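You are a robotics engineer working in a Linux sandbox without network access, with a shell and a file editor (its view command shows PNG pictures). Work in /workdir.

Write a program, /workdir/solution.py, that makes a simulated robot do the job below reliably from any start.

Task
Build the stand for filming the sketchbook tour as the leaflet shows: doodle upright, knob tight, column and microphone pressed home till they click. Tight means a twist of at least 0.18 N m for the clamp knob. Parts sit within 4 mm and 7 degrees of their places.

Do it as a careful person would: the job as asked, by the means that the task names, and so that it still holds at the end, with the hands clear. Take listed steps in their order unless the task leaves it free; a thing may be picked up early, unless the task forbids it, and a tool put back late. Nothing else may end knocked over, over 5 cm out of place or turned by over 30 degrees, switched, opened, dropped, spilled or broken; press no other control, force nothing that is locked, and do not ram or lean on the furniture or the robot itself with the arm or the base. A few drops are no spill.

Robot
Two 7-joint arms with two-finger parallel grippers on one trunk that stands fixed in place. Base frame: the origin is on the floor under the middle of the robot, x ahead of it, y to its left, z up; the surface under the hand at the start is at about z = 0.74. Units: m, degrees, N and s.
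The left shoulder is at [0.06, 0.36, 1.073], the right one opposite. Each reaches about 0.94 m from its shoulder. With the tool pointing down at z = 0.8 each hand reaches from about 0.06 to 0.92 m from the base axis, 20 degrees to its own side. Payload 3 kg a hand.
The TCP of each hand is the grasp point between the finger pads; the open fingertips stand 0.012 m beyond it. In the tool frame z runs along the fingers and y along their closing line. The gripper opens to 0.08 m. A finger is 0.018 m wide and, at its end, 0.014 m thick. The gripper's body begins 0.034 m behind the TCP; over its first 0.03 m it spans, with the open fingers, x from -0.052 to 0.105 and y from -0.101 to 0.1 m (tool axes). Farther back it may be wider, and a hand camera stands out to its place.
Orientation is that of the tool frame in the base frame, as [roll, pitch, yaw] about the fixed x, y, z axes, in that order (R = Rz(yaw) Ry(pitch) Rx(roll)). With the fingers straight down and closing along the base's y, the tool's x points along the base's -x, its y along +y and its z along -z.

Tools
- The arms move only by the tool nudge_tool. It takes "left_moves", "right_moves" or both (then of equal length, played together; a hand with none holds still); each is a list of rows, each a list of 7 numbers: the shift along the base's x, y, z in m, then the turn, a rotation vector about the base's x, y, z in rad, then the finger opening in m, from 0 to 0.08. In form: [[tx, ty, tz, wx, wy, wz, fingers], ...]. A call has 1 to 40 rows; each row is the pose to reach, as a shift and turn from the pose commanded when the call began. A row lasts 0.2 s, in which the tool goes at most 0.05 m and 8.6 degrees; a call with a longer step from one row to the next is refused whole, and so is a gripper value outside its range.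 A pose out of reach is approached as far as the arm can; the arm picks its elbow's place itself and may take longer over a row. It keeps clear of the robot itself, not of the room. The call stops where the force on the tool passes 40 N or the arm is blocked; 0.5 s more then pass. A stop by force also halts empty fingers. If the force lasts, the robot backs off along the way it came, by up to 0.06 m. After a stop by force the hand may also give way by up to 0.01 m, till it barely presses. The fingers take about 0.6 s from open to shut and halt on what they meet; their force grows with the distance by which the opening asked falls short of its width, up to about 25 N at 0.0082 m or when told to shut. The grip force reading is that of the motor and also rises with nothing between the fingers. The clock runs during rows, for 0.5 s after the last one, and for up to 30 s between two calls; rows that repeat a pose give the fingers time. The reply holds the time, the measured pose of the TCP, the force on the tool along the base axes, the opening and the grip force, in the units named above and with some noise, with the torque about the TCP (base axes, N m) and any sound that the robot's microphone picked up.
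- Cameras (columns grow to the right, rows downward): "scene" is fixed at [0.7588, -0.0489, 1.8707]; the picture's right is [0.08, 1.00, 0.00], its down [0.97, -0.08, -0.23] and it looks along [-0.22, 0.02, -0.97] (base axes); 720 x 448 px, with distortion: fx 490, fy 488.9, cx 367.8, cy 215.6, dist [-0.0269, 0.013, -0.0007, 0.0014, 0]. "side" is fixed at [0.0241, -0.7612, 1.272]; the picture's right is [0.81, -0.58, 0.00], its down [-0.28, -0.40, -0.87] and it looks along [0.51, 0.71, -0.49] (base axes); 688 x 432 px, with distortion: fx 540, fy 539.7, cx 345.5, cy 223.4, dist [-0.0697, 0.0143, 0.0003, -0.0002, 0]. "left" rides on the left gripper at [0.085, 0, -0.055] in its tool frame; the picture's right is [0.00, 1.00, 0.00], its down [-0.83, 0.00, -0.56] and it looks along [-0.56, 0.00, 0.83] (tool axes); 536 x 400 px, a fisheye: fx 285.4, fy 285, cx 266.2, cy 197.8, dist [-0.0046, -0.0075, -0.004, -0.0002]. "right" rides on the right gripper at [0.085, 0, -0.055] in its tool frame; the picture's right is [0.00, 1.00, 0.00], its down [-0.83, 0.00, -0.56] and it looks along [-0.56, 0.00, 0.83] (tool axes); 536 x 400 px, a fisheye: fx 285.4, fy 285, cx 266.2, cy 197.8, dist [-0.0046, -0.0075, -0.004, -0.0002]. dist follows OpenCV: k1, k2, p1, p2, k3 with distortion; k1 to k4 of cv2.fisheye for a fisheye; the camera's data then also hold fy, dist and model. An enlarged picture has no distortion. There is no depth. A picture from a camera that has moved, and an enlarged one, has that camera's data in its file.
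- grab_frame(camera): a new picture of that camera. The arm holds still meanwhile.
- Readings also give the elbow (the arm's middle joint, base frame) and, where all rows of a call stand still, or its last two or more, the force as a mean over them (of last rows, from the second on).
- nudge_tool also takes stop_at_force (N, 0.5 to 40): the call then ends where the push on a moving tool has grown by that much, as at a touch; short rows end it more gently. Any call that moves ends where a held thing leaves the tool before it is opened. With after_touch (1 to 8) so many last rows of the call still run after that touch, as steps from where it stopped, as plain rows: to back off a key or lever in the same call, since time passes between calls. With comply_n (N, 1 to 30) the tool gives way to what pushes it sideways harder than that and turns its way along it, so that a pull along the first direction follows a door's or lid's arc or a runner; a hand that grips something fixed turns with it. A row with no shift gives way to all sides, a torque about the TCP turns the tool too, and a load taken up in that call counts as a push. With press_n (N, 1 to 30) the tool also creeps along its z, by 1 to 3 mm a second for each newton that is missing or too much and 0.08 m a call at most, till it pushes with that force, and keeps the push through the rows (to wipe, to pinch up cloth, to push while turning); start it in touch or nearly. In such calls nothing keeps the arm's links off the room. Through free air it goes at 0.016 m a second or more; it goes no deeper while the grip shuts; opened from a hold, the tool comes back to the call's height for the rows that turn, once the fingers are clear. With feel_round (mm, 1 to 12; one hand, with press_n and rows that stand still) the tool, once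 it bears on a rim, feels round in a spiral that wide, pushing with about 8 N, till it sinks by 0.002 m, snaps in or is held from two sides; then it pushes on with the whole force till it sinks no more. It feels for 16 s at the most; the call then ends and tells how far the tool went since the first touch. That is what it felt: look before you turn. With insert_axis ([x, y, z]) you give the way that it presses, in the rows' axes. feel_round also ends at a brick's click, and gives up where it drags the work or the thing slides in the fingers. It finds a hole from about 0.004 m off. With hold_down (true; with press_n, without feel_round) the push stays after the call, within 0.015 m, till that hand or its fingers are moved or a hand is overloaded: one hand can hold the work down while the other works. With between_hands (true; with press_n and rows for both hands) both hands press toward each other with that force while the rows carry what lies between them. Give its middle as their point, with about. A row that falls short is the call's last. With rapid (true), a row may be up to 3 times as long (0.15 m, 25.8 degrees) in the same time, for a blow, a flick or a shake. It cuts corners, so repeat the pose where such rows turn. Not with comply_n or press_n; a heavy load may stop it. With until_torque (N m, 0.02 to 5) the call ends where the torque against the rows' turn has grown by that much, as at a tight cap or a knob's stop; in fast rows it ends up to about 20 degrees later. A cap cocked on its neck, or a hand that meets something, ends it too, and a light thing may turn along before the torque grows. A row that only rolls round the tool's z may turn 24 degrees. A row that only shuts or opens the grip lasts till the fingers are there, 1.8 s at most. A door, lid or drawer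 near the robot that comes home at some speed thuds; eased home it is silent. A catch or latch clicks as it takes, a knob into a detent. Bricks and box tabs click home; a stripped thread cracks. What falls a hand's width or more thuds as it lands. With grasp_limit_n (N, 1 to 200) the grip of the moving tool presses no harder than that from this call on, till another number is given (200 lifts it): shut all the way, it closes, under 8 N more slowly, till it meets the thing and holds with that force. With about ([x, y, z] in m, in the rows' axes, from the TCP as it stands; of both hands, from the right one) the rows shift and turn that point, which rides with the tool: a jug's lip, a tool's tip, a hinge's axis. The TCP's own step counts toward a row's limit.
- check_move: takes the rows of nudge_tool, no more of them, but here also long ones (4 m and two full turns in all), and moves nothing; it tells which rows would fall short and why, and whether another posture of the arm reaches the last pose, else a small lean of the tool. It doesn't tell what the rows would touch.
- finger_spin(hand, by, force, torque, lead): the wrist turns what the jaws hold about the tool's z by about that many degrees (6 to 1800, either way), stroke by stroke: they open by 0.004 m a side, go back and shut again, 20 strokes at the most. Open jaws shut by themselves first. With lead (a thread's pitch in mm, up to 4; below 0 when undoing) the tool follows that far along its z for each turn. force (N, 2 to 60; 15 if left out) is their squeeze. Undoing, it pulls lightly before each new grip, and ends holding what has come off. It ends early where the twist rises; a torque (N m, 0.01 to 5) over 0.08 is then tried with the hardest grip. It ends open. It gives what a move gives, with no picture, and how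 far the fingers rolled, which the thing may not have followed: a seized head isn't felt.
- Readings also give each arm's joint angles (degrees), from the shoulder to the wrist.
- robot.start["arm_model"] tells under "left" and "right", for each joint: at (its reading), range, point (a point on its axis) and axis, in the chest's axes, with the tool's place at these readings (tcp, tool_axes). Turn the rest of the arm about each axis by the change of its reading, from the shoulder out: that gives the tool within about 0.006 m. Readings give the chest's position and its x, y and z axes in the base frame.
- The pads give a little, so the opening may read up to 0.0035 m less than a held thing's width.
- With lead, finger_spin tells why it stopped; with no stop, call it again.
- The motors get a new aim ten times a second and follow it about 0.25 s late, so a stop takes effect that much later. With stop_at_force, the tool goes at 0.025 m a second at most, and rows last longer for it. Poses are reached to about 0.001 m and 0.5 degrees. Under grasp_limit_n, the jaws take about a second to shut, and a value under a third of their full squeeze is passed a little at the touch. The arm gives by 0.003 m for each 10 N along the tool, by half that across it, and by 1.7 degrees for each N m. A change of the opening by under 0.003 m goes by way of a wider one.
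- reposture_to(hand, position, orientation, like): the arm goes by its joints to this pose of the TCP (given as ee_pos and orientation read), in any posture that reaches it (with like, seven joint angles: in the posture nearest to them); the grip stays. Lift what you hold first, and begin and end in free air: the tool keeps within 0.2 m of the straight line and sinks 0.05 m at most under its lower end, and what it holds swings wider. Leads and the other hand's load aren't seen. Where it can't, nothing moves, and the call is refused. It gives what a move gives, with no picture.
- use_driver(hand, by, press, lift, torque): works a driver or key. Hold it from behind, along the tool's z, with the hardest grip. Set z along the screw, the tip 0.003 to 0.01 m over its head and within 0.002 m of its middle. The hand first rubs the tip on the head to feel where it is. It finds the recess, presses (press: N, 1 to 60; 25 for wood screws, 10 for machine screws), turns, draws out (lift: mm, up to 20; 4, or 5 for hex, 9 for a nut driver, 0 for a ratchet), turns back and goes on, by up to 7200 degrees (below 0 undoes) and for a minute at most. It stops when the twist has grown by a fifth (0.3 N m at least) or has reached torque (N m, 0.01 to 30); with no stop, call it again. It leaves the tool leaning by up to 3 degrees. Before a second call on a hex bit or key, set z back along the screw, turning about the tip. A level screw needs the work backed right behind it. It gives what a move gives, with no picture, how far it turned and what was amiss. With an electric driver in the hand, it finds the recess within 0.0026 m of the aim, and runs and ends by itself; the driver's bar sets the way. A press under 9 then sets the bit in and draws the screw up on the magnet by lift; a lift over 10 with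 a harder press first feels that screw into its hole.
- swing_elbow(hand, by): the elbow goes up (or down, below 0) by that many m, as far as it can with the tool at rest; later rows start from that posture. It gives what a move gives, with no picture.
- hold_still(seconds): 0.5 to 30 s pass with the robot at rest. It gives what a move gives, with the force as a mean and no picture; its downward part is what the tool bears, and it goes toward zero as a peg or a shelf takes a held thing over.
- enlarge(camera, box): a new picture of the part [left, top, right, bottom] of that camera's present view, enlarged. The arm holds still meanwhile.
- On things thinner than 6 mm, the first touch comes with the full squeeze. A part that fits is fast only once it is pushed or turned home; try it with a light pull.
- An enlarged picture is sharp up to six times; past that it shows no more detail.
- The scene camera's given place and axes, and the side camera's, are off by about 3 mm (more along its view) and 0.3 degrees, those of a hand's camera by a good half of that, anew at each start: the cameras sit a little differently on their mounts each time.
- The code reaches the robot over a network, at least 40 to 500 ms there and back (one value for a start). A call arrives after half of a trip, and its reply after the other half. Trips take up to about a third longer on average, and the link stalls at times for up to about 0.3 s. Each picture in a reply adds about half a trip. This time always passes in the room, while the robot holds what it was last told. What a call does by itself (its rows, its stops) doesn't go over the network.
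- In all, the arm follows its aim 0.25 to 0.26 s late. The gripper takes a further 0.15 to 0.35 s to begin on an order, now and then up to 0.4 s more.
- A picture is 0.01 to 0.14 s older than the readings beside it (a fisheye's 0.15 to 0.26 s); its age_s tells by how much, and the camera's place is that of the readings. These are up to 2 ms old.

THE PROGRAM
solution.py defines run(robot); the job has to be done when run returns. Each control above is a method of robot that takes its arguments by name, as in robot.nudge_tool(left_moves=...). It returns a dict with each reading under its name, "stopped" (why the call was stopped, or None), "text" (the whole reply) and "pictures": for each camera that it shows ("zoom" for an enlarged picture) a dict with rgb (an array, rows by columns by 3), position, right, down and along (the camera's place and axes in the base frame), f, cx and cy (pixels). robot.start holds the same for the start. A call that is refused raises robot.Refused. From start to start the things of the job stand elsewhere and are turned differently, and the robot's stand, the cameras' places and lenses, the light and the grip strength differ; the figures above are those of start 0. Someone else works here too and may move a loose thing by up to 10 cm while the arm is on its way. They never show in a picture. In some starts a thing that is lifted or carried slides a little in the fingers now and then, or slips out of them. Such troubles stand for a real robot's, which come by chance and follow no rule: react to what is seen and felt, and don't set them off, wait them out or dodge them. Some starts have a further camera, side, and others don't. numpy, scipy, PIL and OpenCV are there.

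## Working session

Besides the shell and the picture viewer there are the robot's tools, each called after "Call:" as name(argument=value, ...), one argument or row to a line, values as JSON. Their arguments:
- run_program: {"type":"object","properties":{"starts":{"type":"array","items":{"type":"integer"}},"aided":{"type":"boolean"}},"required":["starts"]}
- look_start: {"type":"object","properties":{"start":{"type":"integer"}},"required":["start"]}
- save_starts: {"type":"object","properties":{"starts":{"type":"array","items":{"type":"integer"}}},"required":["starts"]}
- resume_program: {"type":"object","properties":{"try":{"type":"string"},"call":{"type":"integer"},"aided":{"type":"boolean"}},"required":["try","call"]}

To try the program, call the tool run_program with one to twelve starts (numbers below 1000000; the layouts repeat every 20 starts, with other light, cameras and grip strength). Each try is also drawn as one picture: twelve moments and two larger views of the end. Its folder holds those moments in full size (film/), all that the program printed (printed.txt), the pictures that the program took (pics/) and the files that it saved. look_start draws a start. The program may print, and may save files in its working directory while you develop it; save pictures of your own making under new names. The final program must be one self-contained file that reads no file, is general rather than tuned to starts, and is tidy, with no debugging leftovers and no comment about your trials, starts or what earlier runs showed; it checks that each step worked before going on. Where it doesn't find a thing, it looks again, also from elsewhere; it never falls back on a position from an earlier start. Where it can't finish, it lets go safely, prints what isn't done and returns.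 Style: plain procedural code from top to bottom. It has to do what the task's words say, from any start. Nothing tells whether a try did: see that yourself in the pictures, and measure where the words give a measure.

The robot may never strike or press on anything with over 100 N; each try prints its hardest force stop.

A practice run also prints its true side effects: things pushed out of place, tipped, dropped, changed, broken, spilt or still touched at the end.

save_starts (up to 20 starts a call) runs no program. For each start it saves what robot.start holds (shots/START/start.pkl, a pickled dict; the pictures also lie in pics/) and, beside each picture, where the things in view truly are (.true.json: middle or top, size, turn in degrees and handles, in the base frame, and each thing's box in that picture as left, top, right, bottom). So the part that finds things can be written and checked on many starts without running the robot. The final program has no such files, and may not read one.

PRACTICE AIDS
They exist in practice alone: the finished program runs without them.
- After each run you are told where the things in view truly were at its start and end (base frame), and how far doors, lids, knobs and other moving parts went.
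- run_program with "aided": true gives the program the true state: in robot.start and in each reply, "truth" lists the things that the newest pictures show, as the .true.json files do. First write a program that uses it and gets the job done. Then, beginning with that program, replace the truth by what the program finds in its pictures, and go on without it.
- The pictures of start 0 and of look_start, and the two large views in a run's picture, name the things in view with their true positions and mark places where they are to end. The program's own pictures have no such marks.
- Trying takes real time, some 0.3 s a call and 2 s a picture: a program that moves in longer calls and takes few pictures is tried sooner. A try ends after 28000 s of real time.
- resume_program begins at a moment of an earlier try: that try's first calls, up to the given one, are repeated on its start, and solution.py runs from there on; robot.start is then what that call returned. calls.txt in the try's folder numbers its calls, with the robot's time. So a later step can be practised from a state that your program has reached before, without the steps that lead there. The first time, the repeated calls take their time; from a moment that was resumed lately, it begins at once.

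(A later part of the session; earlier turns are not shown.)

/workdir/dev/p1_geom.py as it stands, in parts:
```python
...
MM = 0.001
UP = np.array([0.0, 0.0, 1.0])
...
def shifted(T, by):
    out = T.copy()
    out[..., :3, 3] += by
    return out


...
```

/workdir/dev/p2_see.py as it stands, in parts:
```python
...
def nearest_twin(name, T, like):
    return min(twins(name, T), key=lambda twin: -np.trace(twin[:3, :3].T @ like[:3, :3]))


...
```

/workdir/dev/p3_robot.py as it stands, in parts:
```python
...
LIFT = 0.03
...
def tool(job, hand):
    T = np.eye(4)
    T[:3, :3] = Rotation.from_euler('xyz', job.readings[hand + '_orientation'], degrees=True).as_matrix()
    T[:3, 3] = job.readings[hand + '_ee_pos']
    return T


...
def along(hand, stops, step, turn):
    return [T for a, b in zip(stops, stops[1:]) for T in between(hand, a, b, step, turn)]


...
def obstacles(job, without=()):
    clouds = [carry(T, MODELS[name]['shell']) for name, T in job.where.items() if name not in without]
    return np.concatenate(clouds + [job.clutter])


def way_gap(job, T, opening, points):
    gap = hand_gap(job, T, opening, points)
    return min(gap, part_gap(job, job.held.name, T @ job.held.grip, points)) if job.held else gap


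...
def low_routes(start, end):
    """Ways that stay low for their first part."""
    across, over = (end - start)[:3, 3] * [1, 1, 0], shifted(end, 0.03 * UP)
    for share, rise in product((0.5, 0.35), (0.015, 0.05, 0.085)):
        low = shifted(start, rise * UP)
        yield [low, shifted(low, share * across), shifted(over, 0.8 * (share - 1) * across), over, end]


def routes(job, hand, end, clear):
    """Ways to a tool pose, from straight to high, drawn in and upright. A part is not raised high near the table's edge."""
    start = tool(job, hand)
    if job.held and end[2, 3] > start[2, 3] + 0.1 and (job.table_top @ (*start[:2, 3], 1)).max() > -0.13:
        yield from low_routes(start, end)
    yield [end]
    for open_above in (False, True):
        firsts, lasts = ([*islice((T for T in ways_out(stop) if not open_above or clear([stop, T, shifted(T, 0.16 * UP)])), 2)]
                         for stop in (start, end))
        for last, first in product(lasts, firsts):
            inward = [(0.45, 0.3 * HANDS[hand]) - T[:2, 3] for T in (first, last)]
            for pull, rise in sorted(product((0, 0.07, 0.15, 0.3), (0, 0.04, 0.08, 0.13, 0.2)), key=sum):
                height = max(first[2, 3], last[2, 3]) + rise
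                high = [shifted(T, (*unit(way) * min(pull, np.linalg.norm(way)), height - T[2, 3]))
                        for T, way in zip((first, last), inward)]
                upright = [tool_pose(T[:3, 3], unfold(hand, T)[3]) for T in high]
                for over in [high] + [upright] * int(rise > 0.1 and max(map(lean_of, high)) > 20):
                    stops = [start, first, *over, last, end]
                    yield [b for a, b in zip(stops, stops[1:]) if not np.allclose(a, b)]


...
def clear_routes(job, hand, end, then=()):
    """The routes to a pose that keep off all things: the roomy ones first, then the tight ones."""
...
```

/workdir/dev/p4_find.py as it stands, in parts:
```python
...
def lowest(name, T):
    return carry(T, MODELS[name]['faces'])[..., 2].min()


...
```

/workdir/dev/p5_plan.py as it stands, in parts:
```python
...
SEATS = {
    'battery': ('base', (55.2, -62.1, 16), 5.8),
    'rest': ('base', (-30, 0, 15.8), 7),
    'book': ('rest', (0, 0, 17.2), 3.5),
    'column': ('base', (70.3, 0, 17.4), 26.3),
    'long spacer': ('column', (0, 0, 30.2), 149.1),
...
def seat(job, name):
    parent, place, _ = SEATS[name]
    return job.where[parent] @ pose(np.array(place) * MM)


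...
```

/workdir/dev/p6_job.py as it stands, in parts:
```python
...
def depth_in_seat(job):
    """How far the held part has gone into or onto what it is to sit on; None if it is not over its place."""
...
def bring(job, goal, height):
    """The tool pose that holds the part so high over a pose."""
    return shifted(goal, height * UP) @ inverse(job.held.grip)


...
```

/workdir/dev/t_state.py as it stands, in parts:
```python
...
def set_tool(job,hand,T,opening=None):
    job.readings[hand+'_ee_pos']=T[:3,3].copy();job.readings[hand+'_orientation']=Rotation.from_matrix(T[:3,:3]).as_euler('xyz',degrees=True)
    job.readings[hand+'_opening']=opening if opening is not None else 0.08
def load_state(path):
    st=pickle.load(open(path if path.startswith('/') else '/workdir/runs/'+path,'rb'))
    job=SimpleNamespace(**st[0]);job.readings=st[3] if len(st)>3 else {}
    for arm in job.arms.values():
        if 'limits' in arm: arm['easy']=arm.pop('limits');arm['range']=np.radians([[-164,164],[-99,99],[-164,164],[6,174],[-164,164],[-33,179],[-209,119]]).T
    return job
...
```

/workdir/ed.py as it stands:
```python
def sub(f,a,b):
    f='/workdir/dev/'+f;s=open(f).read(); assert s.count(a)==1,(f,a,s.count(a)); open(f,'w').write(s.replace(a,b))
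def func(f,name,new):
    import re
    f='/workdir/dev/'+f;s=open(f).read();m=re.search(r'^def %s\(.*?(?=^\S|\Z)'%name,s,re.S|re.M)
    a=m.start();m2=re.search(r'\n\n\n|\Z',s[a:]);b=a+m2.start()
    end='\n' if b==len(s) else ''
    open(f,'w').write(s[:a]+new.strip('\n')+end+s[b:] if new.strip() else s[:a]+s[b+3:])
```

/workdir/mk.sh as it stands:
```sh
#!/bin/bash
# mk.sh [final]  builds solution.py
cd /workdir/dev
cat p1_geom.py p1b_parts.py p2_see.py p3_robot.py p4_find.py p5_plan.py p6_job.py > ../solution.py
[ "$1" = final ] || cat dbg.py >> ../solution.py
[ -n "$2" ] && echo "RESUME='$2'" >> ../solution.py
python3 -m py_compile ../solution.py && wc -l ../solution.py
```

```bash
cd /workdir && cp -r dev /tmp/dev_bak_8 && cat > /tmp/t_low.py <<'E'
exec(open('/workdir/dev/t_state.py').read())
import time,sys
old_routes=routes
src=open('/workdir/dev/p3_robot.py').read()
def evaluate(job,hand,end,then):
    t=time.process_time()
    r=next(clear_routes(job,hand,end,then),None)
    if r is None: return None
    poses=along(hand,[tool(job,hand)]+r,0.03,7)
    name=job.held.name
    h=np.array([lowest(name,T@job.held.grip)-job.table for T in poses])
    pts=obstacles(job)
    g=min(way_gap(job,T,job.readings[hand+'_opening'],pts) for T in poses[2:-3]) if len(poses)>6 else 0
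    return len(poses),int((h>0.12).sum()),int(np.argmax(h>0.12)),round(g*1e3),round(time.process_time()-t,1)
def new_routes(job,hand,end,clear):
    start=tool(job,hand)
    if job.held and end[2,3]>start[2,3]+0.1 and np.linalg.norm((end-start)[:2,3])>0.3:
        yield from low_routes(start,end)
    yield from old_routes(job,hand,end,clear)
tot=np.zeros((2,3));n=0
for f in sorted(glob.glob('/workdir/runs/027*/state_*_held*.pkl')+glob.glob('/workdir/runs/026*/state_*_held*.pkl'))[int(sys.argv[1])::2]:
    if any(k in f for k in ('battery','rest','book','column')): continue
    job=load_state(f);name,hand=job.held.name,job.held.hand
    if (depth_in_seat(job) or 0)>0: continue
    T=shifted(tool(job,hand),LIFT*UP);set_tool(job,hand,T,job.readings[hand+'_opening'])
    goal=seat(job,name);goal=nearest_twin(name,goal,job.held.goal) if False else goal
    end=bring(job,goal,SEATS[name][2]*MM+15*MM);then=[bring(job,goal,job.held.fall)]
    routes=old_routes;a=evaluate(job,hand,end,then)
    routes=new_routes;b=evaluate(job,hand,end,then)
    print(f.split('/')[3][4:],name[:8].ljust(8),'across %.2f'%np.linalg.norm((end-T)[:2,3]),a,b if a[:4]!=b[:4] else 'same',flush=True)
    tot+=[a[:3],b[:3]];n+=1
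print(tot/n)
E
sed -n '/^def seat/,/^def /p' dev/p5_plan.py; (OMP_NUM_THREADS=1 timeout 400 python3 /tmp/t_low.py 0 > /tmp/l0 2>&1 &  OMP_NUM_THREADS=1 timeout 400 python3 /tmp/t_low.py 1 > /tmp/l1 2>&1; wait); cat /tmp/l0 /tmp/l1 | grep -v same; cat /tmp/l0 /tmp/l1 | grep -c same
```

```text
def seat(job, name):
    parent, place, _ = SEATS[name]
    return job.where[parent] @ pose(np.array(place) * MM)


def equals(name, T):
start59 arm      across 0.35 (36, 33, 3, 25, 0.2) (42, 33, 9, 25, 0.3)
start68 short sp across 0.46 (26, 23, 3, 25, 0.2) (27, 16, 11, 25, 0.2)
start73 short sp across 0.50 (27, 24, 3, 25, 0.2) (32, 17, 15, 25, 0.2)
start73 knob     across 0.31 (21, 18, 3, 25, 0.2) (20, 18, 2, 25, 0.3)
start74 arm      across 0.31 (23, 20, 3, 25, 0.2) (28, 18, 10, 25, 0.2)
start75 short sp across 0.45 (25, 22, 3, 25, 0.2) (25, 13, 12, 25, 0.2)
start75 knob     across 0.37 (23, 20, 3, 25, 0.2) (22, 12, 10, 21, 0.2)
start72 micropho across 0.40 (23, 20, 3, 25, 0.2) (23, 13, 10, 22, 0.2)
start76 knob     across 0.46 (26, 23, 3, 25, 0.3) (25, 14, 11, 25, 0.2)
start77 short sp across 0.38 (23, 20, 3, 25, 0.2) (23, 13, 10, 21, 0.1)
start78 micropho across 0.36 (21, 19, 2, 25, 0.2) (20, 11, 9, 22, 0.2)
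start79 knob     across 0.34 (22, 19, 3, 25, 0.2) (21, 12, 9, 25, 0.2)
[[24.69 19.62  5.07]
 [24.91 18.33  6.58]]
start59 arm      across 0.35 (36, 33, 3, 25, 0.2) (42, 33, 9, 25, 0.3)
start59 knob     across 0.36 (23, 20, 3, 25, 0.2) (23, 13, 10, 25, 0.2)
start68 micropho across 0.39 (23, 21, 2, 25, 0.2) (22, 12, 10, 22, 0.1)
start71 short sp across 0.49 (27, 24, 3, 25, 0.2) (30, 17, 13, 25, 0.2)
start71 knob     across 0.38 (23, 20, 3, 25, 0.2) (23, 13, 10, 25, 0.2)
start74 knob     across 0.34 (22, 19, 3, 25, 0.2) (21, 12, 9, 25, 0.2)
start75 arm      across 0.32 (21, 18, 3, 25, 0.1) (21, 12, 9, 25, 0.1)
start72 long spa across 0.45 (49, 46, 3, 25, 0.3) (56, 34, 22, 25, 0.3)
start78 short sp across 0.45 (27, 24, 3, 25, 0.2) (35, 21, 14, 25, 0.2)
start78 knob     across 0.49 (27, 24, 3, 25, 0.3) (26, 14, 12, 25, 0.2)
start79 arm      across 0.35 (36, 33, 3, 25, 0.2) (42, 33, 9, 25, 0.2)
start80 long spa across 0.38 (51, 48, 3, 25, 0.3) (58, 41, 17, 25, 0.3)
start81 long spa across 0.35 (22, 19, 3, 25, 0.2) (22, 14, 8, 25, 0.2)
start81 short sp across 0.43 (35, 32, 3, 25, 0.3) (41, 23, 18, 25, 0.2)
start81 knob     across 0.41 (24, 21, 3, 25, 0.2) (23, 13, 10, 25, 0.1)
start82 arm      across 0.37 (34, 31, 3, 25, 0.2) (40, 26, 14, 25, 0.3)
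[[24.4  19.62  4.77]
 [25.25 17.7   7.55]]
80
```

```bash
cd /workdir && PYTHONPATH=. python3 - <<'E'
from ed import *
sub('p3_robot.py', '''    """Ways to a tool pose, from straight to high, drawn in and upright. A part is not raised high near the table's edge."""
    start = tool(job, hand)
    if job.held and end[2, 3] > start[2, 3] + 0.1 and (job.table_top @ (*start[:2, 3], 1)).max() > -0.13:
        yield from low_routes(start, end)
''', '''    """Ways to a tool pose, from straight to high, drawn in and upright.

    A part that has far to go, or is near the table's edge, is carried low where there is room."""
    start = tool(job, hand)
    if job.held and end[2, 3] > start[2, 3] + 0.1:
        if np.linalg.norm((end - start)[:2, 3]) > 0.3 or (job.table_top @ (*start[:2, 3], 1)).max() > -0.13:
            yield from low_routes(start, end)
''')
E
./mk.sh final && cp solution.py /tmp/solution_035.py && diff /tmp/solution_033.py solution.py
```

```text
2356 ../solution.py
976c976,978
<     """Ways to a tool pose, from straight to high, drawn in and upright. A part is not raised high near the table's edge."""
---
>     """Ways to a tool pose, from straight to high, drawn in and upright.
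> 
>     A part that has far to go, or is near the table's edge, is carried low where there is room."""
978,979c980,982
<     if job.held and end[2, 3] > start[2, 3] + 0.1 and (job.table_top @ (*start[:2, 3], 1)).max() > -0.13:
<         yield from low_routes(start, end)
---
>     if job.held and end[2, 3] > start[2, 3] + 0.1:
>         if np.linalg.norm((end - start)[:2, 3]) > 0.3 or (job.table_top @ (*start[:2, 3], 1)).max() > -0.13:
>             yield from low_routes(start, end)
```

Call:
run_program(
  starts=[118,119,120,121,122,123,124,131],
  aided=false,
)

```text
start 118: the program ran to its end; ended at 897 s after 356 calls; force stops 0; side effects: none; picture: runs/035_start118/film.png
truly, at the start (base frame, m): long spacer middle [0.756, -0.083, 0.77], turned -74.0 degrees; ring light middle [0.523, 0.433, 0.757], turned -90.0 degrees; short spacer middle [0.738, -0.347, 0.758], turned -84.0 degrees; camera arm middle [0.655, -0.149, 0.757], turned -180.0 degrees; small camera middle [0.398, 0.202, 0.758], turned 89.0 degrees; battery pack middle [0.429, 0.339, 0.756], turned 123.0 degrees; book rest middle [0.47, -0.099, 0.756], turned 4.0 degrees; open doodle book middle [0.46, -0.245, 0.758], turned -90.0 degrees; square column middle [0.67, 0.382, 0.763], turned -83.0 degrees; clamp knob middle [0.538, -0.368, 0.749], turned -78.0 degrees; microphone middle [0.695, -0.252, 0.767], turned -117.0 degrees; stand parts board middle [0.56, -0.175, 0.747], turned -90.0 degrees; stand parts board middle [0.56, 0.375, 0.749], turned -90.0 degrees; yellow t-shirt middle [0.761, -0.478, 0.777], its own corners (two of the hem, then the upper outer ends) [[0.68, -0.434, 0.742], [0.848, -0.409, 0.752], [0.826, -0.464, 0.741], [0.726, -0.479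, 0.741]], the middle of its top edge [0.848, -0.539, 0.746], 19% lying open; filming stand base middle [0.61, 0.1, 0.762], turned -90.0 degrees; filming stand leaflet middle [0.897, 0.096, 0.873], turned -89.0 degrees
truly, at the end (base frame, m): long spacer middle [0.68, 0.1, 0.818], turned 0.0 degrees; ring light middle [0.611, 0.1, 0.859], turned -90.0 degrees; short spacer middle [0.68, 0.1, 0.888], turned 0.0 degrees; camera arm middle [0.625, 0.1, 0.916], turned -90.0 degrees; small camera middle [0.581, 0.099, 0.917], turned 90.0 degrees; battery pack middle [0.666, 0.039, 0.766], turned 90.0 degrees; book rest middle [0.581, 0.101, 0.766], turned 90.0 degrees; open doodle book middle [0.581, 0.101, 0.776], turned -90.0 degrees; square column middle [0.68, 0.1, 0.847], turned -90.0 degrees; clamp knob middle [0.68, 0.1, 0.936], turned -102.0 degrees; microphone middle [0.632, 0.1, 0.936], turned -86.0 degrees
The stand is built.

start 119: the program ran to its end; ended at 1145 s after 416 calls; force stops 0; side effects: none; picture: runs/035_start119/film.png
truly, at the start (base frame, m): long spacer middle [0.347, -0.092, 0.77], turned 99.0 degrees; ring light middle [0.451, 0.212, 0.757], turned 164.0 degrees; short spacer middle [0.344, -0.159, 0.758], turned 39.0 degrees; camera arm middle [0.656, -0.429, 0.755], turned 94.0 degrees; small camera middle [0.497, 0.062, 0.764], turned 47.0 degrees; battery pack middle [0.63, 0.169, 0.753], turned 112.0 degrees; book rest middle [0.508, -0.374, 0.756], turned -58.0 degrees; open doodle book middle [0.369, -0.466, 0.758], turned -96.0 degrees; square column middle [0.568, 0.173, 0.763], turned -144.0 degrees; clamp knob middle [0.288, -0.485, 0.749], turned -165.0 degrees; microphone middle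 [0.418, -0.363, 0.767], turned 111.0 degrees; stand parts board middle [0.476, -0.406, 0.747], turned -96.0 degrees; stand parts board middle [0.458, 0.168, 0.749], turned -91.0 degrees; filming stand base middle [0.51, -0.1, 0.762], turned -90.0 degrees; filming stand leaflet middle [0.755, -0.112, 0.873], turned -86.0 degrees
truly, at the end (base frame, m): long spacer middle [0.58, -0.1, 0.818], turned -180.0 degrees; ring light middle [0.511, -0.1, 0.859], turned -90.0 degrees; short spacer middle [0.58, -0.099, 0.888], turned 90.0 degrees; camera arm middle [0.525, -0.1, 0.916], turned -90.0 degrees; small camera middle [0.481, -0.099, 0.917], turned -90.0 degrees; battery pack middle [0.566, -0.161, 0.766], turned 90.0 degrees; book rest middle [0.48, -0.1, 0.766], turned -90.0 degrees; open doodle book middle [0.48, -0.101, 0.776], turned -90.0 degrees; square column middle [0.58, -0.1, 0.847], turned -90.0 degrees; clamp knob middle [0.58, -0.1, 0.936], turned -136.0 degrees; microphone middle [0.533, -0.1, 0.936], turned 145.0 degrees
Setback: the battery slipped out of the fingers
Setback: there is no room to look at the knob
The stand is built.

start 120: the program ran to its end; ended at 1058 s after 436 calls; force stops 0; side effects: none; picture: runs/035_start120/film.png
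truly, at the start (base frame, m): long spacer middle [0.561, -0.319, 0.776], turned -41.0 degrees; ring light middle [0.566, 0.39, 0.757], turned -102.0 degrees; short spacer middle [0.44, -0.028, 0.758], turned 33.0 degrees; camera arm middle [0.838, -0.179, 0.751], turned -4.0 degrees; small camera middle [0.45, 0.059, 0.758], turned 30.0 degrees; battery pack middle [0.459, 0.264, 0.762], turned -116.0 degrees; book rest middle [0.507, -0.427, 0.75], turned -162.0 degrees; open doodle book middle [0.446, -0.282, 0.758], turned -93.0 degrees; square column middle [0.682, 0.335, 0.763], turned -92.0 degrees; clamp knob middle [0.586, -0.129, 0.755], turned -142.0 degrees; microphone middle [0.618, -0.191, 0.767], turned 24.0 degrees; filming stand base middle [0.61, 0.05, 0.762], turned -90.0 degrees; filming stand leaflet middle [0.842, 0.136, 0.873], turned -85.0 degrees; stand parts board middle [0.572, 0.327, 0.749], turned -89.0 degrees; stand parts board middle [0.549, -0.216, 0.747], turned -93.0 degrees; yellow t-shirt middle [0.761, -0.528, 0.777], its own corners (two of the hem, then the upper outer ends) [[0.68, -0.484, 0.742], [0.848, -0.459, 0.752], [0.826, -0.514, 0.741], [0.726, -0.529, 0.741]], the middle of its top edge [0.848, -0.589, 0.746], 19% lying open
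truly, at the end (base frame, m): long spacer middle [0.68, 0.051, 0.818], turned 90.0 degrees; ring light middle [0.611, 0.05, 0.859], turned -89.0 degrees; short spacer middle [0.68, 0.051, 0.887], turned 1.0 degrees; camera arm middle [0.624, 0.05, 0.916], turned -90.0 degrees; small camera middle [0.581, 0.049, 0.917], turned 90.0 degrees; battery pack middle [0.666, -0.012, 0.766], turned -90.0 degrees; book rest middle [0.58, 0.051, 0.766], turned -90.0 degrees; open doodle book middle [0.58, 0.051, 0.776], turned -90.0 degrees; square column middle [0.68, 0.051, 0.847], turned -90.0 degrees; clamp knob middle [0.68, 0.051, 0.936], turned 129.0 degrees; microphone middle [0.632, 0.05, 0.936], turned 44.0 degrees
Setback: the knob is no longer between the fingers
The stand is built.

start 121: the program ran to its end; ended at 867 s after 369 calls; force stops 0; side effects: none; picture: runs/035_start121/film.png
truly, at the start (base frame, m): long spacer middle [0.675, -0.445, 0.77], turned -154.0 degrees; ring light middle [0.473, 0.23, 0.757], turned -94.0 degrees; short spacer middle [0.667, -0.53, 0.758], turned 96.0 degrees; camera arm middle [0.676, -0.294, 0.751], turned 5.0 degrees; small camera middle [0.372, -0.179, 0.758], turned 120.0 degrees; battery pack middle [0.368, -0.063, 0.75], turned 46.0 degrees; book rest middle [0.478, -0.365, 0.756], turned -90.0 degrees; open doodle book middle [0.383, -0.475, 0.758], turned -90.0 degrees; square column middle [0.616, 0.17, 0.763], turned -110.0 degrees; clamp knob middle [0.527, -0.5, 0.755], turned 132.0 degrees; microphone middle [0.439, -0.227, 0.761], turned 22.0 degrees; stand parts board middle [0.483, -0.405, 0.747], turned -90.0 degrees; filming stand leaflet middle [0.843, -0.074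, 0.873], turned -89.0 degrees; filming stand base middle [0.56, -0.1, 0.762], turned -90.0 degrees; stand parts board middle [0.505, 0.17, 0.749], turned -94.0 degrees
truly, at the end (base frame, m): long spacer middle [0.63, -0.1, 0.818], turned -180.0 degrees; ring light middle [0.561, -0.099, 0.859], turned -90.0 degrees; short spacer middle [0.63, -0.1, 0.888], turned -90.0 degrees; camera arm middle [0.575, -0.1, 0.916], turned -90.0 degrees; small camera middle [0.531, -0.099, 0.917], turned 90.0 degrees; battery pack middle [0.616, -0.162, 0.766], turned -90.0 degrees; book rest middle [0.531, -0.099, 0.766], turned -90.0 degrees; open doodle book middle [0.531, -0.099, 0.776], turned -90.0 degrees; square column middle [0.63, -0.1, 0.847], turned -90.0 degrees; clamp knob middle [0.63, -0.1, 0.936], turned 136.0 degrees; microphone middle [0.582, -0.1, 0.936], turned -9.0 degrees
Setback: the battery is no longer between the fingers
The stand is built.

start 122: the program ran to its end; ended at 916 s after 434 calls; force stops 0; side effects: none; picture: runs/035_start122/film.png
truly, at the start (base frame, m): long spacer middle [0.505, -0.01, 0.77], turned 115.0 degrees; ring light middle [0.59, 0.377, 0.757], turned -87.0 degrees; short spacer middle [0.783, -0.1, 0.758], turned 87.0 degrees; camera arm middle [0.724, -0.315, 0.757], turned 108.0 degrees; small camera middle [0.609, 0.273, 0.765], turned -179.0 degrees; battery pack middle [0.499, 0.125, 0.75], turned -32.0 degrees; book rest middle [0.585, -0.179, 0.756], turned 111.0 degrees; open doodle book middle [0.51, -0.295, 0.758], turned -90.0 degrees; square column middle [0.739, 0.333, 0.763], turned -102.0 degrees; clamp knob middle [0.478, -0.404, 0.749], turned -28.0 degrees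; microphone middle [0.809, -0.219, 0.761], turned 151.0 degrees; stand parts board middle [0.61, -0.225, 0.747], turned -90.0 degrees; stand parts board middle [0.629, 0.321, 0.749], turned -87.0 degrees; filming stand base middle [0.66, 0.05, 0.762], turned -90.0 degrees; filming stand leaflet middle [0.924, 0.031, 0.873], turned -91.0 degrees; yellow t-shirt middle [0.811, -0.528, 0.777], its own corners (two of the hem, then the upper outer ends) [[0.73, -0.484, 0.742], [0.898, -0.459, 0.752], [0.876, -0.514, 0.741], [0.776, -0.529, 0.741]], the middle of its top edge [0.898, -0.589, 0.746], 19% lying open
truly, at the end (base frame, m): long spacer middle [0.73, 0.05, 0.818], turned 0.0 degrees; ring light middle [0.661, 0.05, 0.859], turned -90.0 degrees; short spacer middle [0.73, 0.05, 0.888], turned 180.0 degrees; camera arm middle [0.674, 0.05, 0.916], turned -90.0 degrees; small camera middle [0.631, 0.05, 0.917], turned -90.0 degrees; battery pack middle [0.716, -0.012, 0.766], turned 90.0 degrees; book rest middle [0.63, 0.051, 0.766], turned 89.0 degrees; open doodle book middle [0.631, 0.051, 0.776], turned -91.0 degrees; square column middle [0.73, 0.05, 0.847], turned -90.0 degrees; clamp knob middle [0.73, 0.05, 0.936], turned -51.0 degrees; microphone middle [0.682, 0.05, 0.936], turned 173.0 degrees
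Setback: the battery slipped out of the fingers
The stand is built.

start 123: the program ran to its end; ended at 1004 s after 381 calls; force stops 0; side effects: none; picture: runs/035_start123/film.png
truly, at the start (base frame, m): long spacer middle [0.813, 0.063, 0.77], turned -15.0 degrees; ring light middle [0.573, 0.383, 0.757], turned -90.0 degrees; short spacer middle [0.512, -0.005, 0.758], turned -123.0 degrees; camera arm middle [0.744, -0.278, 0.757], turned -28.0 degrees; small camera middle [0.499, 0.163, 0.758], turned 152.0 degrees; battery pack middle [0.551, 0.279, 0.761], turned -38.0 degrees; book rest middle [0.613, -0.192, 0.756], turned -92.0 degrees; open doodle book middle [0.513, -0.298, 0.758], turned -92.0 degrees; square column middle [0.72, 0.332, 0.763], turned -98.0 degrees; clamp knob middle [0.806, -0.153, 0.749], turned 28.0 degrees; microphone middle [0.702, -0.081, 0.761], turned 75.0 degrees; stand parts board middle [0.61, 0.325, 0.749], turned -90.0 degrees; stand parts board middle [0.616, -0.232, 0.747], turned -92.0 degrees; filming stand base middle [0.66, 0.05, 0.762], turned -90.0 degrees; filming stand leaflet middle [0.948, 0.095, 0.873], turned -89.0 degrees
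truly, at the end (base frame, m): long spacer middle [0.73, 0.05, 0.818], turned 90.0 degrees; ring light middle [0.661, 0.05, 0.859], turned -90.0 degrees; short spacer middle [0.73, 0.05, 0.888], turned -90.0 degrees; camera arm middle [0.675, 0.05, 0.916], turned -90.0 degrees; small camera middle [0.631, 0.05, 0.917], turned -90.0 degrees; battery pack middle [0.716, -0.012, 0.766], turned 90.0 degrees; book rest middle [0.63, 0.051, 0.766], turned -90.0 degrees; open doodle book middle [0.63, 0.051, 0.776], turned -90.0 degrees; square column middle [0.73, 0.051, 0.847], turned -90.0 degrees; clamp knob middle [0.73, 0.051, 0.936], turned -2.0 degrees; microphone middle [0.682, 0.05, 0.936], turned 87.0 degrees
The stand is built.

start 124: the program ran to its end; ended at 901 s after 395 calls; force stops 0; side effects: none; picture: runs/035_start124/film.png
truly, at the start (base frame, m): long spacer middle [0.416, -0.263, 0.776], turned 30.0 degrees; ring light middle [0.48, 0.315, 0.757], turned -93.0 degrees; short spacer middle [0.558, -0.381, 0.763], turned -167.0 degrees; camera arm middle [0.527, -0.266, 0.757], turned 14.0 degrees; small camera middle [0.725, 0.281, 0.758], turned 68.0 degrees; battery pack middle [0.371, 0.015, 0.75], turned -124.0 degrees; book rest middle [0.439, -0.475, 0.75], turned -21.0 degrees; open doodle book middle [0.41, -0.345, 0.758], turned -90.0 degrees; square column middle [0.624, 0.257, 0.763], turned -109.0 degrees; clamp knob middle [0.338, -0.152, 0.749], turned 79.0 degrees; microphone middle [0.632, -0.247, 0.767], turned 28.0 degrees; filming stand base middle [0.56, 0.0, 0.762], turned -90.0 degrees; stand parts board middle [0.51, -0.275, 0.747], turned -90.0 degrees; stand parts board middle [0.514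, 0.256, 0.749], turned -93.0 degrees; yellow t-shirt middle [0.711, -0.578, 0.777], its own corners (two of the hem, then the upper outer ends) [[0.63, -0.534, 0.742], [0.798, -0.509, 0.752], [0.776, -0.564, 0.741], [0.676, -0.579, 0.741]], the middle of its top edge [0.798, -0.639, 0.746], 19% lying open; filming stand leaflet middle [0.824, -0.05, 0.873], turned -88.0 degrees
truly, at the end (base frame, m): long spacer middle [0.63, 0.0, 0.818], turned 0.0 degrees; ring light middle [0.562, 0.0, 0.859], turned -90.0 degrees; short spacer middle [0.63, 0.0, 0.888], turned -90.0 degrees; camera arm middle [0.575, 0.0, 0.916], turned -90.0 degrees; small camera middle [0.531, 0.0, 0.917], turned 90.0 degrees; battery pack middle [0.616, -0.062, 0.766], turned 90.0 degrees; book rest middle [0.531, 0.001, 0.766], turned 90.0 degrees; open doodle book middle [0.531, 0.001, 0.776], turned -90.0 degrees; square column middle [0.63, 0.0, 0.847], turned -90.0 degrees; clamp knob middle [0.63, 0.0, 0.936], turned 74.0 degrees; microphone middle [0.583, 0.0, 0.936], turned 47.0 degrees
The stand is built.

start 131: the program ran to its end; ended at 942 s after 362 calls; force stops 0; side effects: none; picture: runs/035_start131/film.png
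truly, at the start (base frame, m): long spacer middle [0.423, -0.199, 0.77], turned -102.0 degrees; ring light middle [0.503, 0.208, 0.757], turned -91.0 degrees; short spacer middle [0.593, -0.58, 0.758], turned -72.0 degrees; camera arm middle [0.696, -0.342, 0.757], turned 88.0 degrees; small camera middle [0.555, 0.079, 0.765], turned -91.0 degrees; battery pack middle [0.743, 0.09, 0.75], turned -44.0 degrees; book rest middle [0.564, -0.322, 0.756], turned 94.0 degrees; open doodle book middle [0.46, -0.445, 0.758], turned -90.0 degrees; square column middle [0.649, 0.154, 0.763], turned -118.0 degrees; clamp knob middle [0.807, -0.455, 0.749], turned 160.0 degrees; microphone middle [0.762, -0.195, 0.761], turned -117.0 degrees; stand parts board middle [0.56, -0.375, 0.747], turned -90.0 degrees; stand parts board middle [0.539, 0.149, 0.749], turned -91.0 degrees; filming stand base middle [0.61, -0.1, 0.762], turned -90.0 degrees; filming stand leaflet middle [0.89, -0.1, 0.873], turned -90.0 degrees
truly, at the end (base frame, m): long spacer middle [0.68, -0.099, 0.818], turned -90.0 degrees; ring light middle [0.611, -0.099, 0.859], turned -90.0 degrees; short spacer middle [0.68, -0.1, 0.888], turned 0.0 degrees; camera arm middle [0.625, -0.1, 0.916], turned -90.0 degrees; small camera middle [0.581, -0.1, 0.917], turned -90.0 degrees; battery pack middle [0.666, -0.161, 0.766], turned -90.0 degrees; book rest middle [0.581, -0.099, 0.766], turned 90.0 degrees; open doodle book middle [0.581, -0.099, 0.776], turned -90.0 degrees; square column middle [0.68, -0.099, 0.847], turned -90.0 degrees; clamp knob middle [0.68, -0.099, 0.936], turned 166.0 degrees; microphone middle [0.633, -0.1, 0.936], turned -56.0 degrees
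The stand is built.
```

Call:
run_program(
  starts=[125,126,127,128],
  aided=false,
)

```text
start 125: the program ran to its end; ended at 913 s after 407 calls; force stops 0; side effects: none; picture: runs/036_start125/film.png
truly, at the start (base frame, m): long spacer middle [0.736, -0.08, 0.77], turned -26.0 degrees; ring light middle [0.541, 0.392, 0.757], turned -91.0 degrees; short spacer middle [0.577, -0.392, 0.758], turned 88.0 degrees; camera arm middle [0.703, -0.334, 0.756], turned 63.0 degrees; small camera middle [0.432, 0.138, 0.758], turned 34.0 degrees; battery pack middle [0.425, 0.026, 0.75], turned -96.0 degrees; book rest middle [0.552, -0.225, 0.756], turned 86.0 degrees; open doodle book middle [0.448, -0.274, 0.758], turned -102.0 degrees; square column middle [0.687, 0.339, 0.763], turned -107.0 degrees; clamp knob middle [0.396, -0.124, 0.749], turned -36.0 degrees; microphone middle [0.581, -0.088, 0.761], turned 134.0 degrees; stand parts board middle [0.56, -0.225, 0.747], turned -102.0 degrees; stand parts board middle [0.577, 0.333, 0.749], turned -91.0 degrees; filming stand base middle [0.61, 0.05, 0.762], turned -90.0 degrees; yellow t-shirt middle [0.761, -0.528, 0.777], its own corners (two of the hem, then the upper outer ends) [[0.68, -0.484, 0.742], [0.848, -0.459, 0.752], [0.826, -0.514, 0.741], [0.726, -0.529, 0.741]], the middle of its top edge [0.848, -0.589, 0.746], 19% lying open; filming stand leaflet middle [0.881, 0.041, 0.873], turned -93.0 degrees
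truly, at the end (base frame, m): long spacer middle [0.68, 0.05, 0.818], turned 90.0 degrees; ring light middle [0.611, 0.05, 0.859], turned -90.0 degrees; short spacer middle [0.68, 0.05, 0.888], turned 180.0 degrees; camera arm middle [0.625, 0.05, 0.916], turned -90.0 degrees; small camera middle [0.58, 0.05, 0.917], turned 90.0 degrees; battery pack middle [0.665, -0.011, 0.766], turned -90.0 degrees; book rest middle [0.58, 0.05, 0.766], turned 90.0 degrees; open doodle book middle [0.581, 0.05, 0.776], turned -90.0 degrees; square column middle [0.68, 0.05, 0.847], turned -90.0 degrees; clamp knob middle [0.68, 0.05, 0.936], turned -95.0 degrees; microphone middle [0.632, 0.05, 0.936], turned 136.0 degrees
The stand is built.

start 126: the program ran to its end; ended at 913 s after 360 calls; force stops 0; side effects: none; picture: runs/036_start126/film.png
truly, at the start (base frame, m): long spacer middle [0.349, -0.086, 0.77], turned 141.0 degrees; ring light middle [0.461, 0.283, 0.757], turned -92.0 degrees; short spacer middle [0.779, -0.393, 0.758], turned 8.0 degrees; camera arm middle [0.629, -0.313, 0.757], turned -146.0 degrees; small camera middle [0.489, 0.116, 0.765], turned -178.0 degrees; battery pack middle [0.377, 0.007, 0.75], turned 106.0 degrees; book rest middle [0.459, -0.252, 0.756], turned -167.0 degrees; open doodle book middle [0.41, -0.395, 0.758], turned -90.0 degrees; square column middle [0.606, 0.228, 0.763], turned -118.0 degrees; clamp knob middle [0.452, -0.512, 0.749], turned -122.0 degrees; microphone middle [0.677, -0.182, 0.761], turned -56.0 degrees; stand parts board middle [0.496, 0.224, 0.749], turned -92.0 degrees; stand parts board middle [0.51, -0.325, 0.747], turned -90.0 degrees; filming stand base middle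 [0.56, -0.05, 0.762], turned -90.0 degrees; filming stand leaflet middle [0.829, 0.032, 0.873], turned -90.0 degrees
truly, at the end (base frame, m): long spacer middle [0.63, -0.05, 0.818], turned -180.0 degrees; ring light middle [0.561, -0.05, 0.859], turned -90.0 degrees; short spacer middle [0.63, -0.05, 0.888], turned 90.0 degrees; camera arm middle [0.575, -0.05, 0.916], turned -90.0 degrees; small camera middle [0.531, -0.05, 0.917], turned -89.0 degrees; battery pack middle [0.616, -0.111, 0.766], turned 90.0 degrees; book rest middle [0.531, -0.05, 0.766], turned -90.0 degrees; open doodle book middle [0.531, -0.05, 0.776], turned -90.0 degrees; square column middle [0.63, -0.05, 0.847], turned -90.0 degrees; clamp knob middle [0.63, -0.05, 0.936], turned -138.0 degrees; microphone middle [0.583, -0.05, 0.936], turned -32.0 degrees
The stand is built.

start 127: the program ran to its end; ended at 974 s after 433 calls; force stops 0; side effects: none; picture: runs/036_start127/film.png
truly, at the start (base frame, m): long spacer middle [0.456, -0.171, 0.77], turned 65.0 degrees; ring light middle [0.571, 0.202, 0.757], turned 13.0 degrees; short spacer middle [0.465, -0.095, 0.758], turned -126.0 degrees; camera arm middle [0.715, -0.298, 0.757], turned -175.0 degrees; small camera middle [0.492, -0.039, 0.758], turned 5.0 degrees; battery pack middle [0.462, 0.061, 0.757], turned 144.0 degrees; book rest middle [0.559, -0.593, 0.75], turned 176.0 degrees; open doodle book middle [0.514, -0.418, 0.758], turned -91.0 degrees; square column middle [0.72, 0.182, 0.763], turned -90.0 degrees; clamp knob middle [0.426, -0.402, 0.749], turned 36.0 degrees; microphone middle [0.683, -0.529, 0.761], turned 116.0 degrees; stand parts board middle [0.61, 0.175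, 0.749], turned -90.0 degrees; stand parts board middle [0.615, -0.349, 0.747], turned -91.0 degrees; filming stand base middle [0.66, -0.1, 0.762], turned -90.0 degrees; filming stand leaflet middle [0.943, -0.111, 0.873], turned -79.0 degrees
truly, at the end (base frame, m): long spacer middle [0.73, -0.1, 0.818], turned 1.0 degrees; ring light middle [0.661, -0.101, 0.859], turned -90.0 degrees; short spacer middle [0.73, -0.1, 0.888], turned -90.0 degrees; camera arm middle [0.675, -0.101, 0.916], turned -90.0 degrees; small camera middle [0.631, -0.101, 0.917], turned -90.0 degrees; battery pack middle [0.716, -0.162, 0.766], turned 90.0 degrees; book rest middle [0.631, -0.1, 0.766], turned -90.0 degrees; open doodle book middle [0.631, -0.1, 0.776], turned -90.0 degrees; square column middle [0.73, -0.1, 0.847], turned -90.0 degrees; clamp knob middle [0.73, -0.1, 0.936], turned 86.0 degrees; microphone middle [0.683, -0.101, 0.936], turned -166.0 degrees
Setback: the rest slipped out of the fingers
Setback: the arm slipped out of the fingers
The stand is built.

start 128: the program ran to its end; ended at 944 s after 423 calls; force stops 0; side effects: none; picture: runs/036_start128/film.png
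truly, at the start (base frame, m): long spacer middle [0.339, -0.386, 0.77], turned -171.0 degrees; ring light middle [0.429, 0.361, 0.757], turned -64.0 degrees; short spacer middle [0.454, -0.39, 0.758], turned 131.0 degrees; camera arm middle [0.551, -0.205, 0.757], turned -17.0 degrees; small camera middle [0.341, -0.043, 0.758], turned 158.0 degrees; battery pack middle [0.352, 0.042, 0.75], turned 164.0 degrees; book rest middle [0.383, -0.174, 0.756], turned 69.0 degrees; open doodle book middle [0.36, -0.295, 0.758], turned -90.0 degrees; square column middle [0.55, 0.308, 0.763], turned -110.0 degrees; clamp knob middle [0.741, -0.22, 0.749], turned -30.0 degrees; microphone middle [0.583, -0.341, 0.767], turned -95.0 degrees; filming stand leaflet middle [0.732, 0.04, 0.873], turned -89.0 degrees; filming stand base middle [0.51, 0.05, 0.762], turned -90.0 degrees; yellow t-shirt middle [0.661, -0.528, 0.777], its own corners (two of the hem, then the upper outer ends) [[0.58, -0.484, 0.742], [0.748, -0.459, 0.752], [0.726, -0.514, 0.741], [0.626, -0.529, 0.741]], the middle of its top edge [0.748, -0.589, 0.746], 19% lying open; stand parts board middle [0.44, 0.301, 0.749], turned -90.0 degrees; stand parts board middle [0.46, -0.225, 0.747], turned -90.0 degrees
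truly, at the end (base frame, m): long spacer middle [0.58, 0.05, 0.818], turned -90.0 degrees; ring light middle [0.511, 0.05, 0.859], turned -90.0 degrees; short spacer middle [0.58, 0.05, 0.887], turned 180.0 degrees; camera arm middle [0.525, 0.05, 0.916], turned -90.0 degrees; small camera middle [0.481, 0.051, 0.917], turned -90.0 degrees; battery pack middle [0.566, -0.011, 0.766], turned -90.0 degrees; book rest middle [0.48, 0.05, 0.766], turned 90.0 degrees; open doodle book middle [0.48, 0.049, 0.776], turned -90.0 degrees; square column middle [0.58, 0.05, 0.847], turned -90.0 degrees; clamp knob middle [0.58, 0.05, 0.936], turned 126.0 degrees; microphone middle [0.533, 0.05, 0.936], turned -66.0 degrees
The stand is built.
```

```bash
cd /workdir && cmp solution.py runs/036_start128/solution.py && cmp solution.py runs/035_start118/solution.py && echo same && grep -nE "open\(|pickle|import os|truth|RESUME|SPOIL|start [0-9]|trial [0-9]" solution.py; cat runs/035*/printed.txt runs/036*/printed.txt | sort | uniq -c; python3 - <<'E'
from PIL import Image
import glob
fs=sorted(glob.glob('/workdir/runs/035*/film.png')+glob.glob('/workdir/runs/036*/film.png'))
out=Image.new('RGB',(4*400,3*250))
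for i,f in enumerate(fs):
    last=sorted(glob.glob(f.replace('film.png','film/*.png')))[-1]
    out.paste(Image.open(last).convert('RGB').resize((400,250)),((i%4)*400,(i//4)*250))
out.save('/tmp/ends.png')
E
```

```text
same
      1 Setback: the arm slipped out of the fingers
      1 Setback: the battery is no longer between the fingers
      2 Setback: the battery slipped out of the fingers
      1 Setback: the knob is no longer between the fingers
      1 Setback: the rest slipped out of the fingers
      1 Setback: there is no room to look at the knob
     12 The stand is built.
```

View /tmp/ends.png

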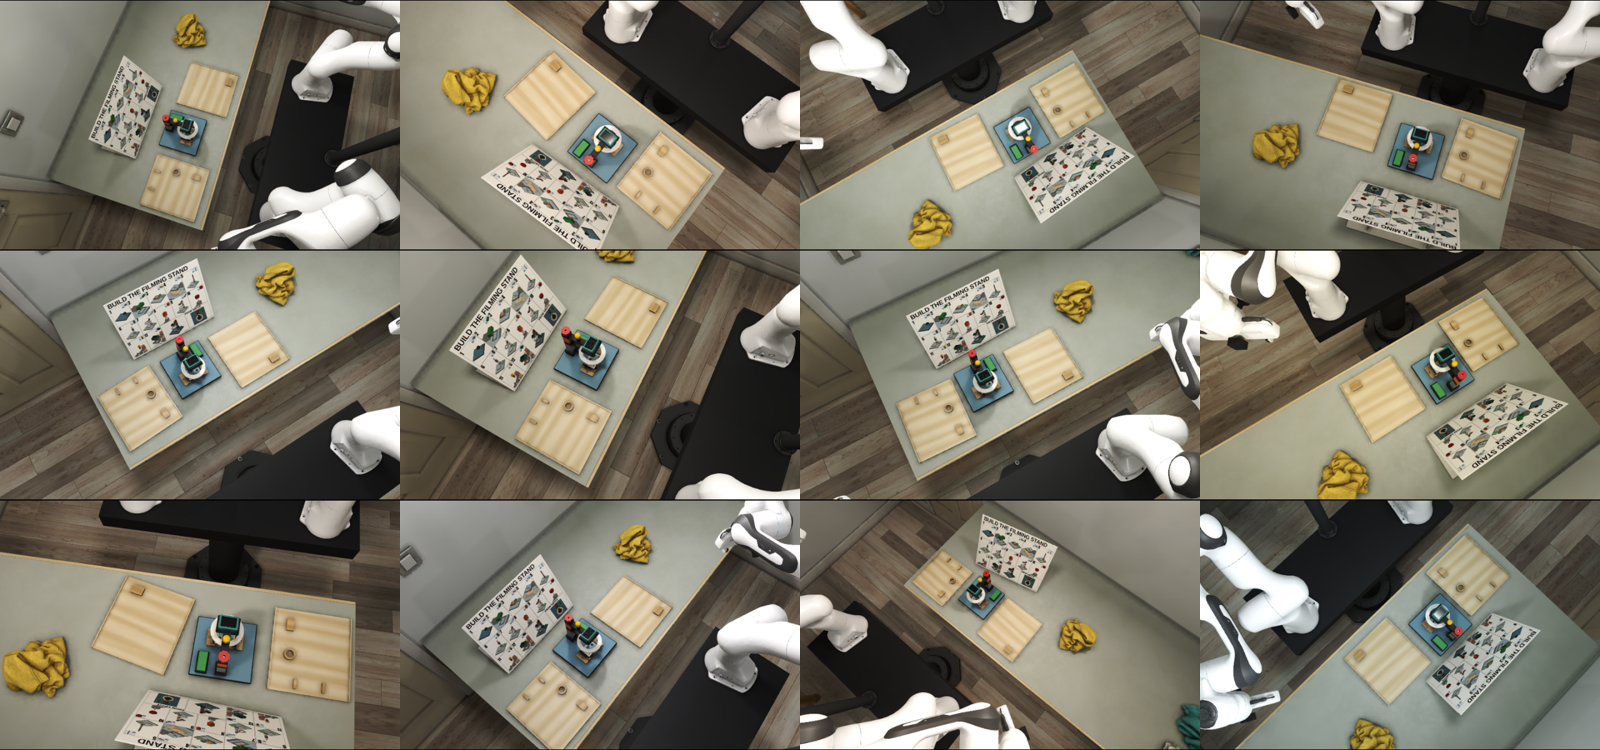

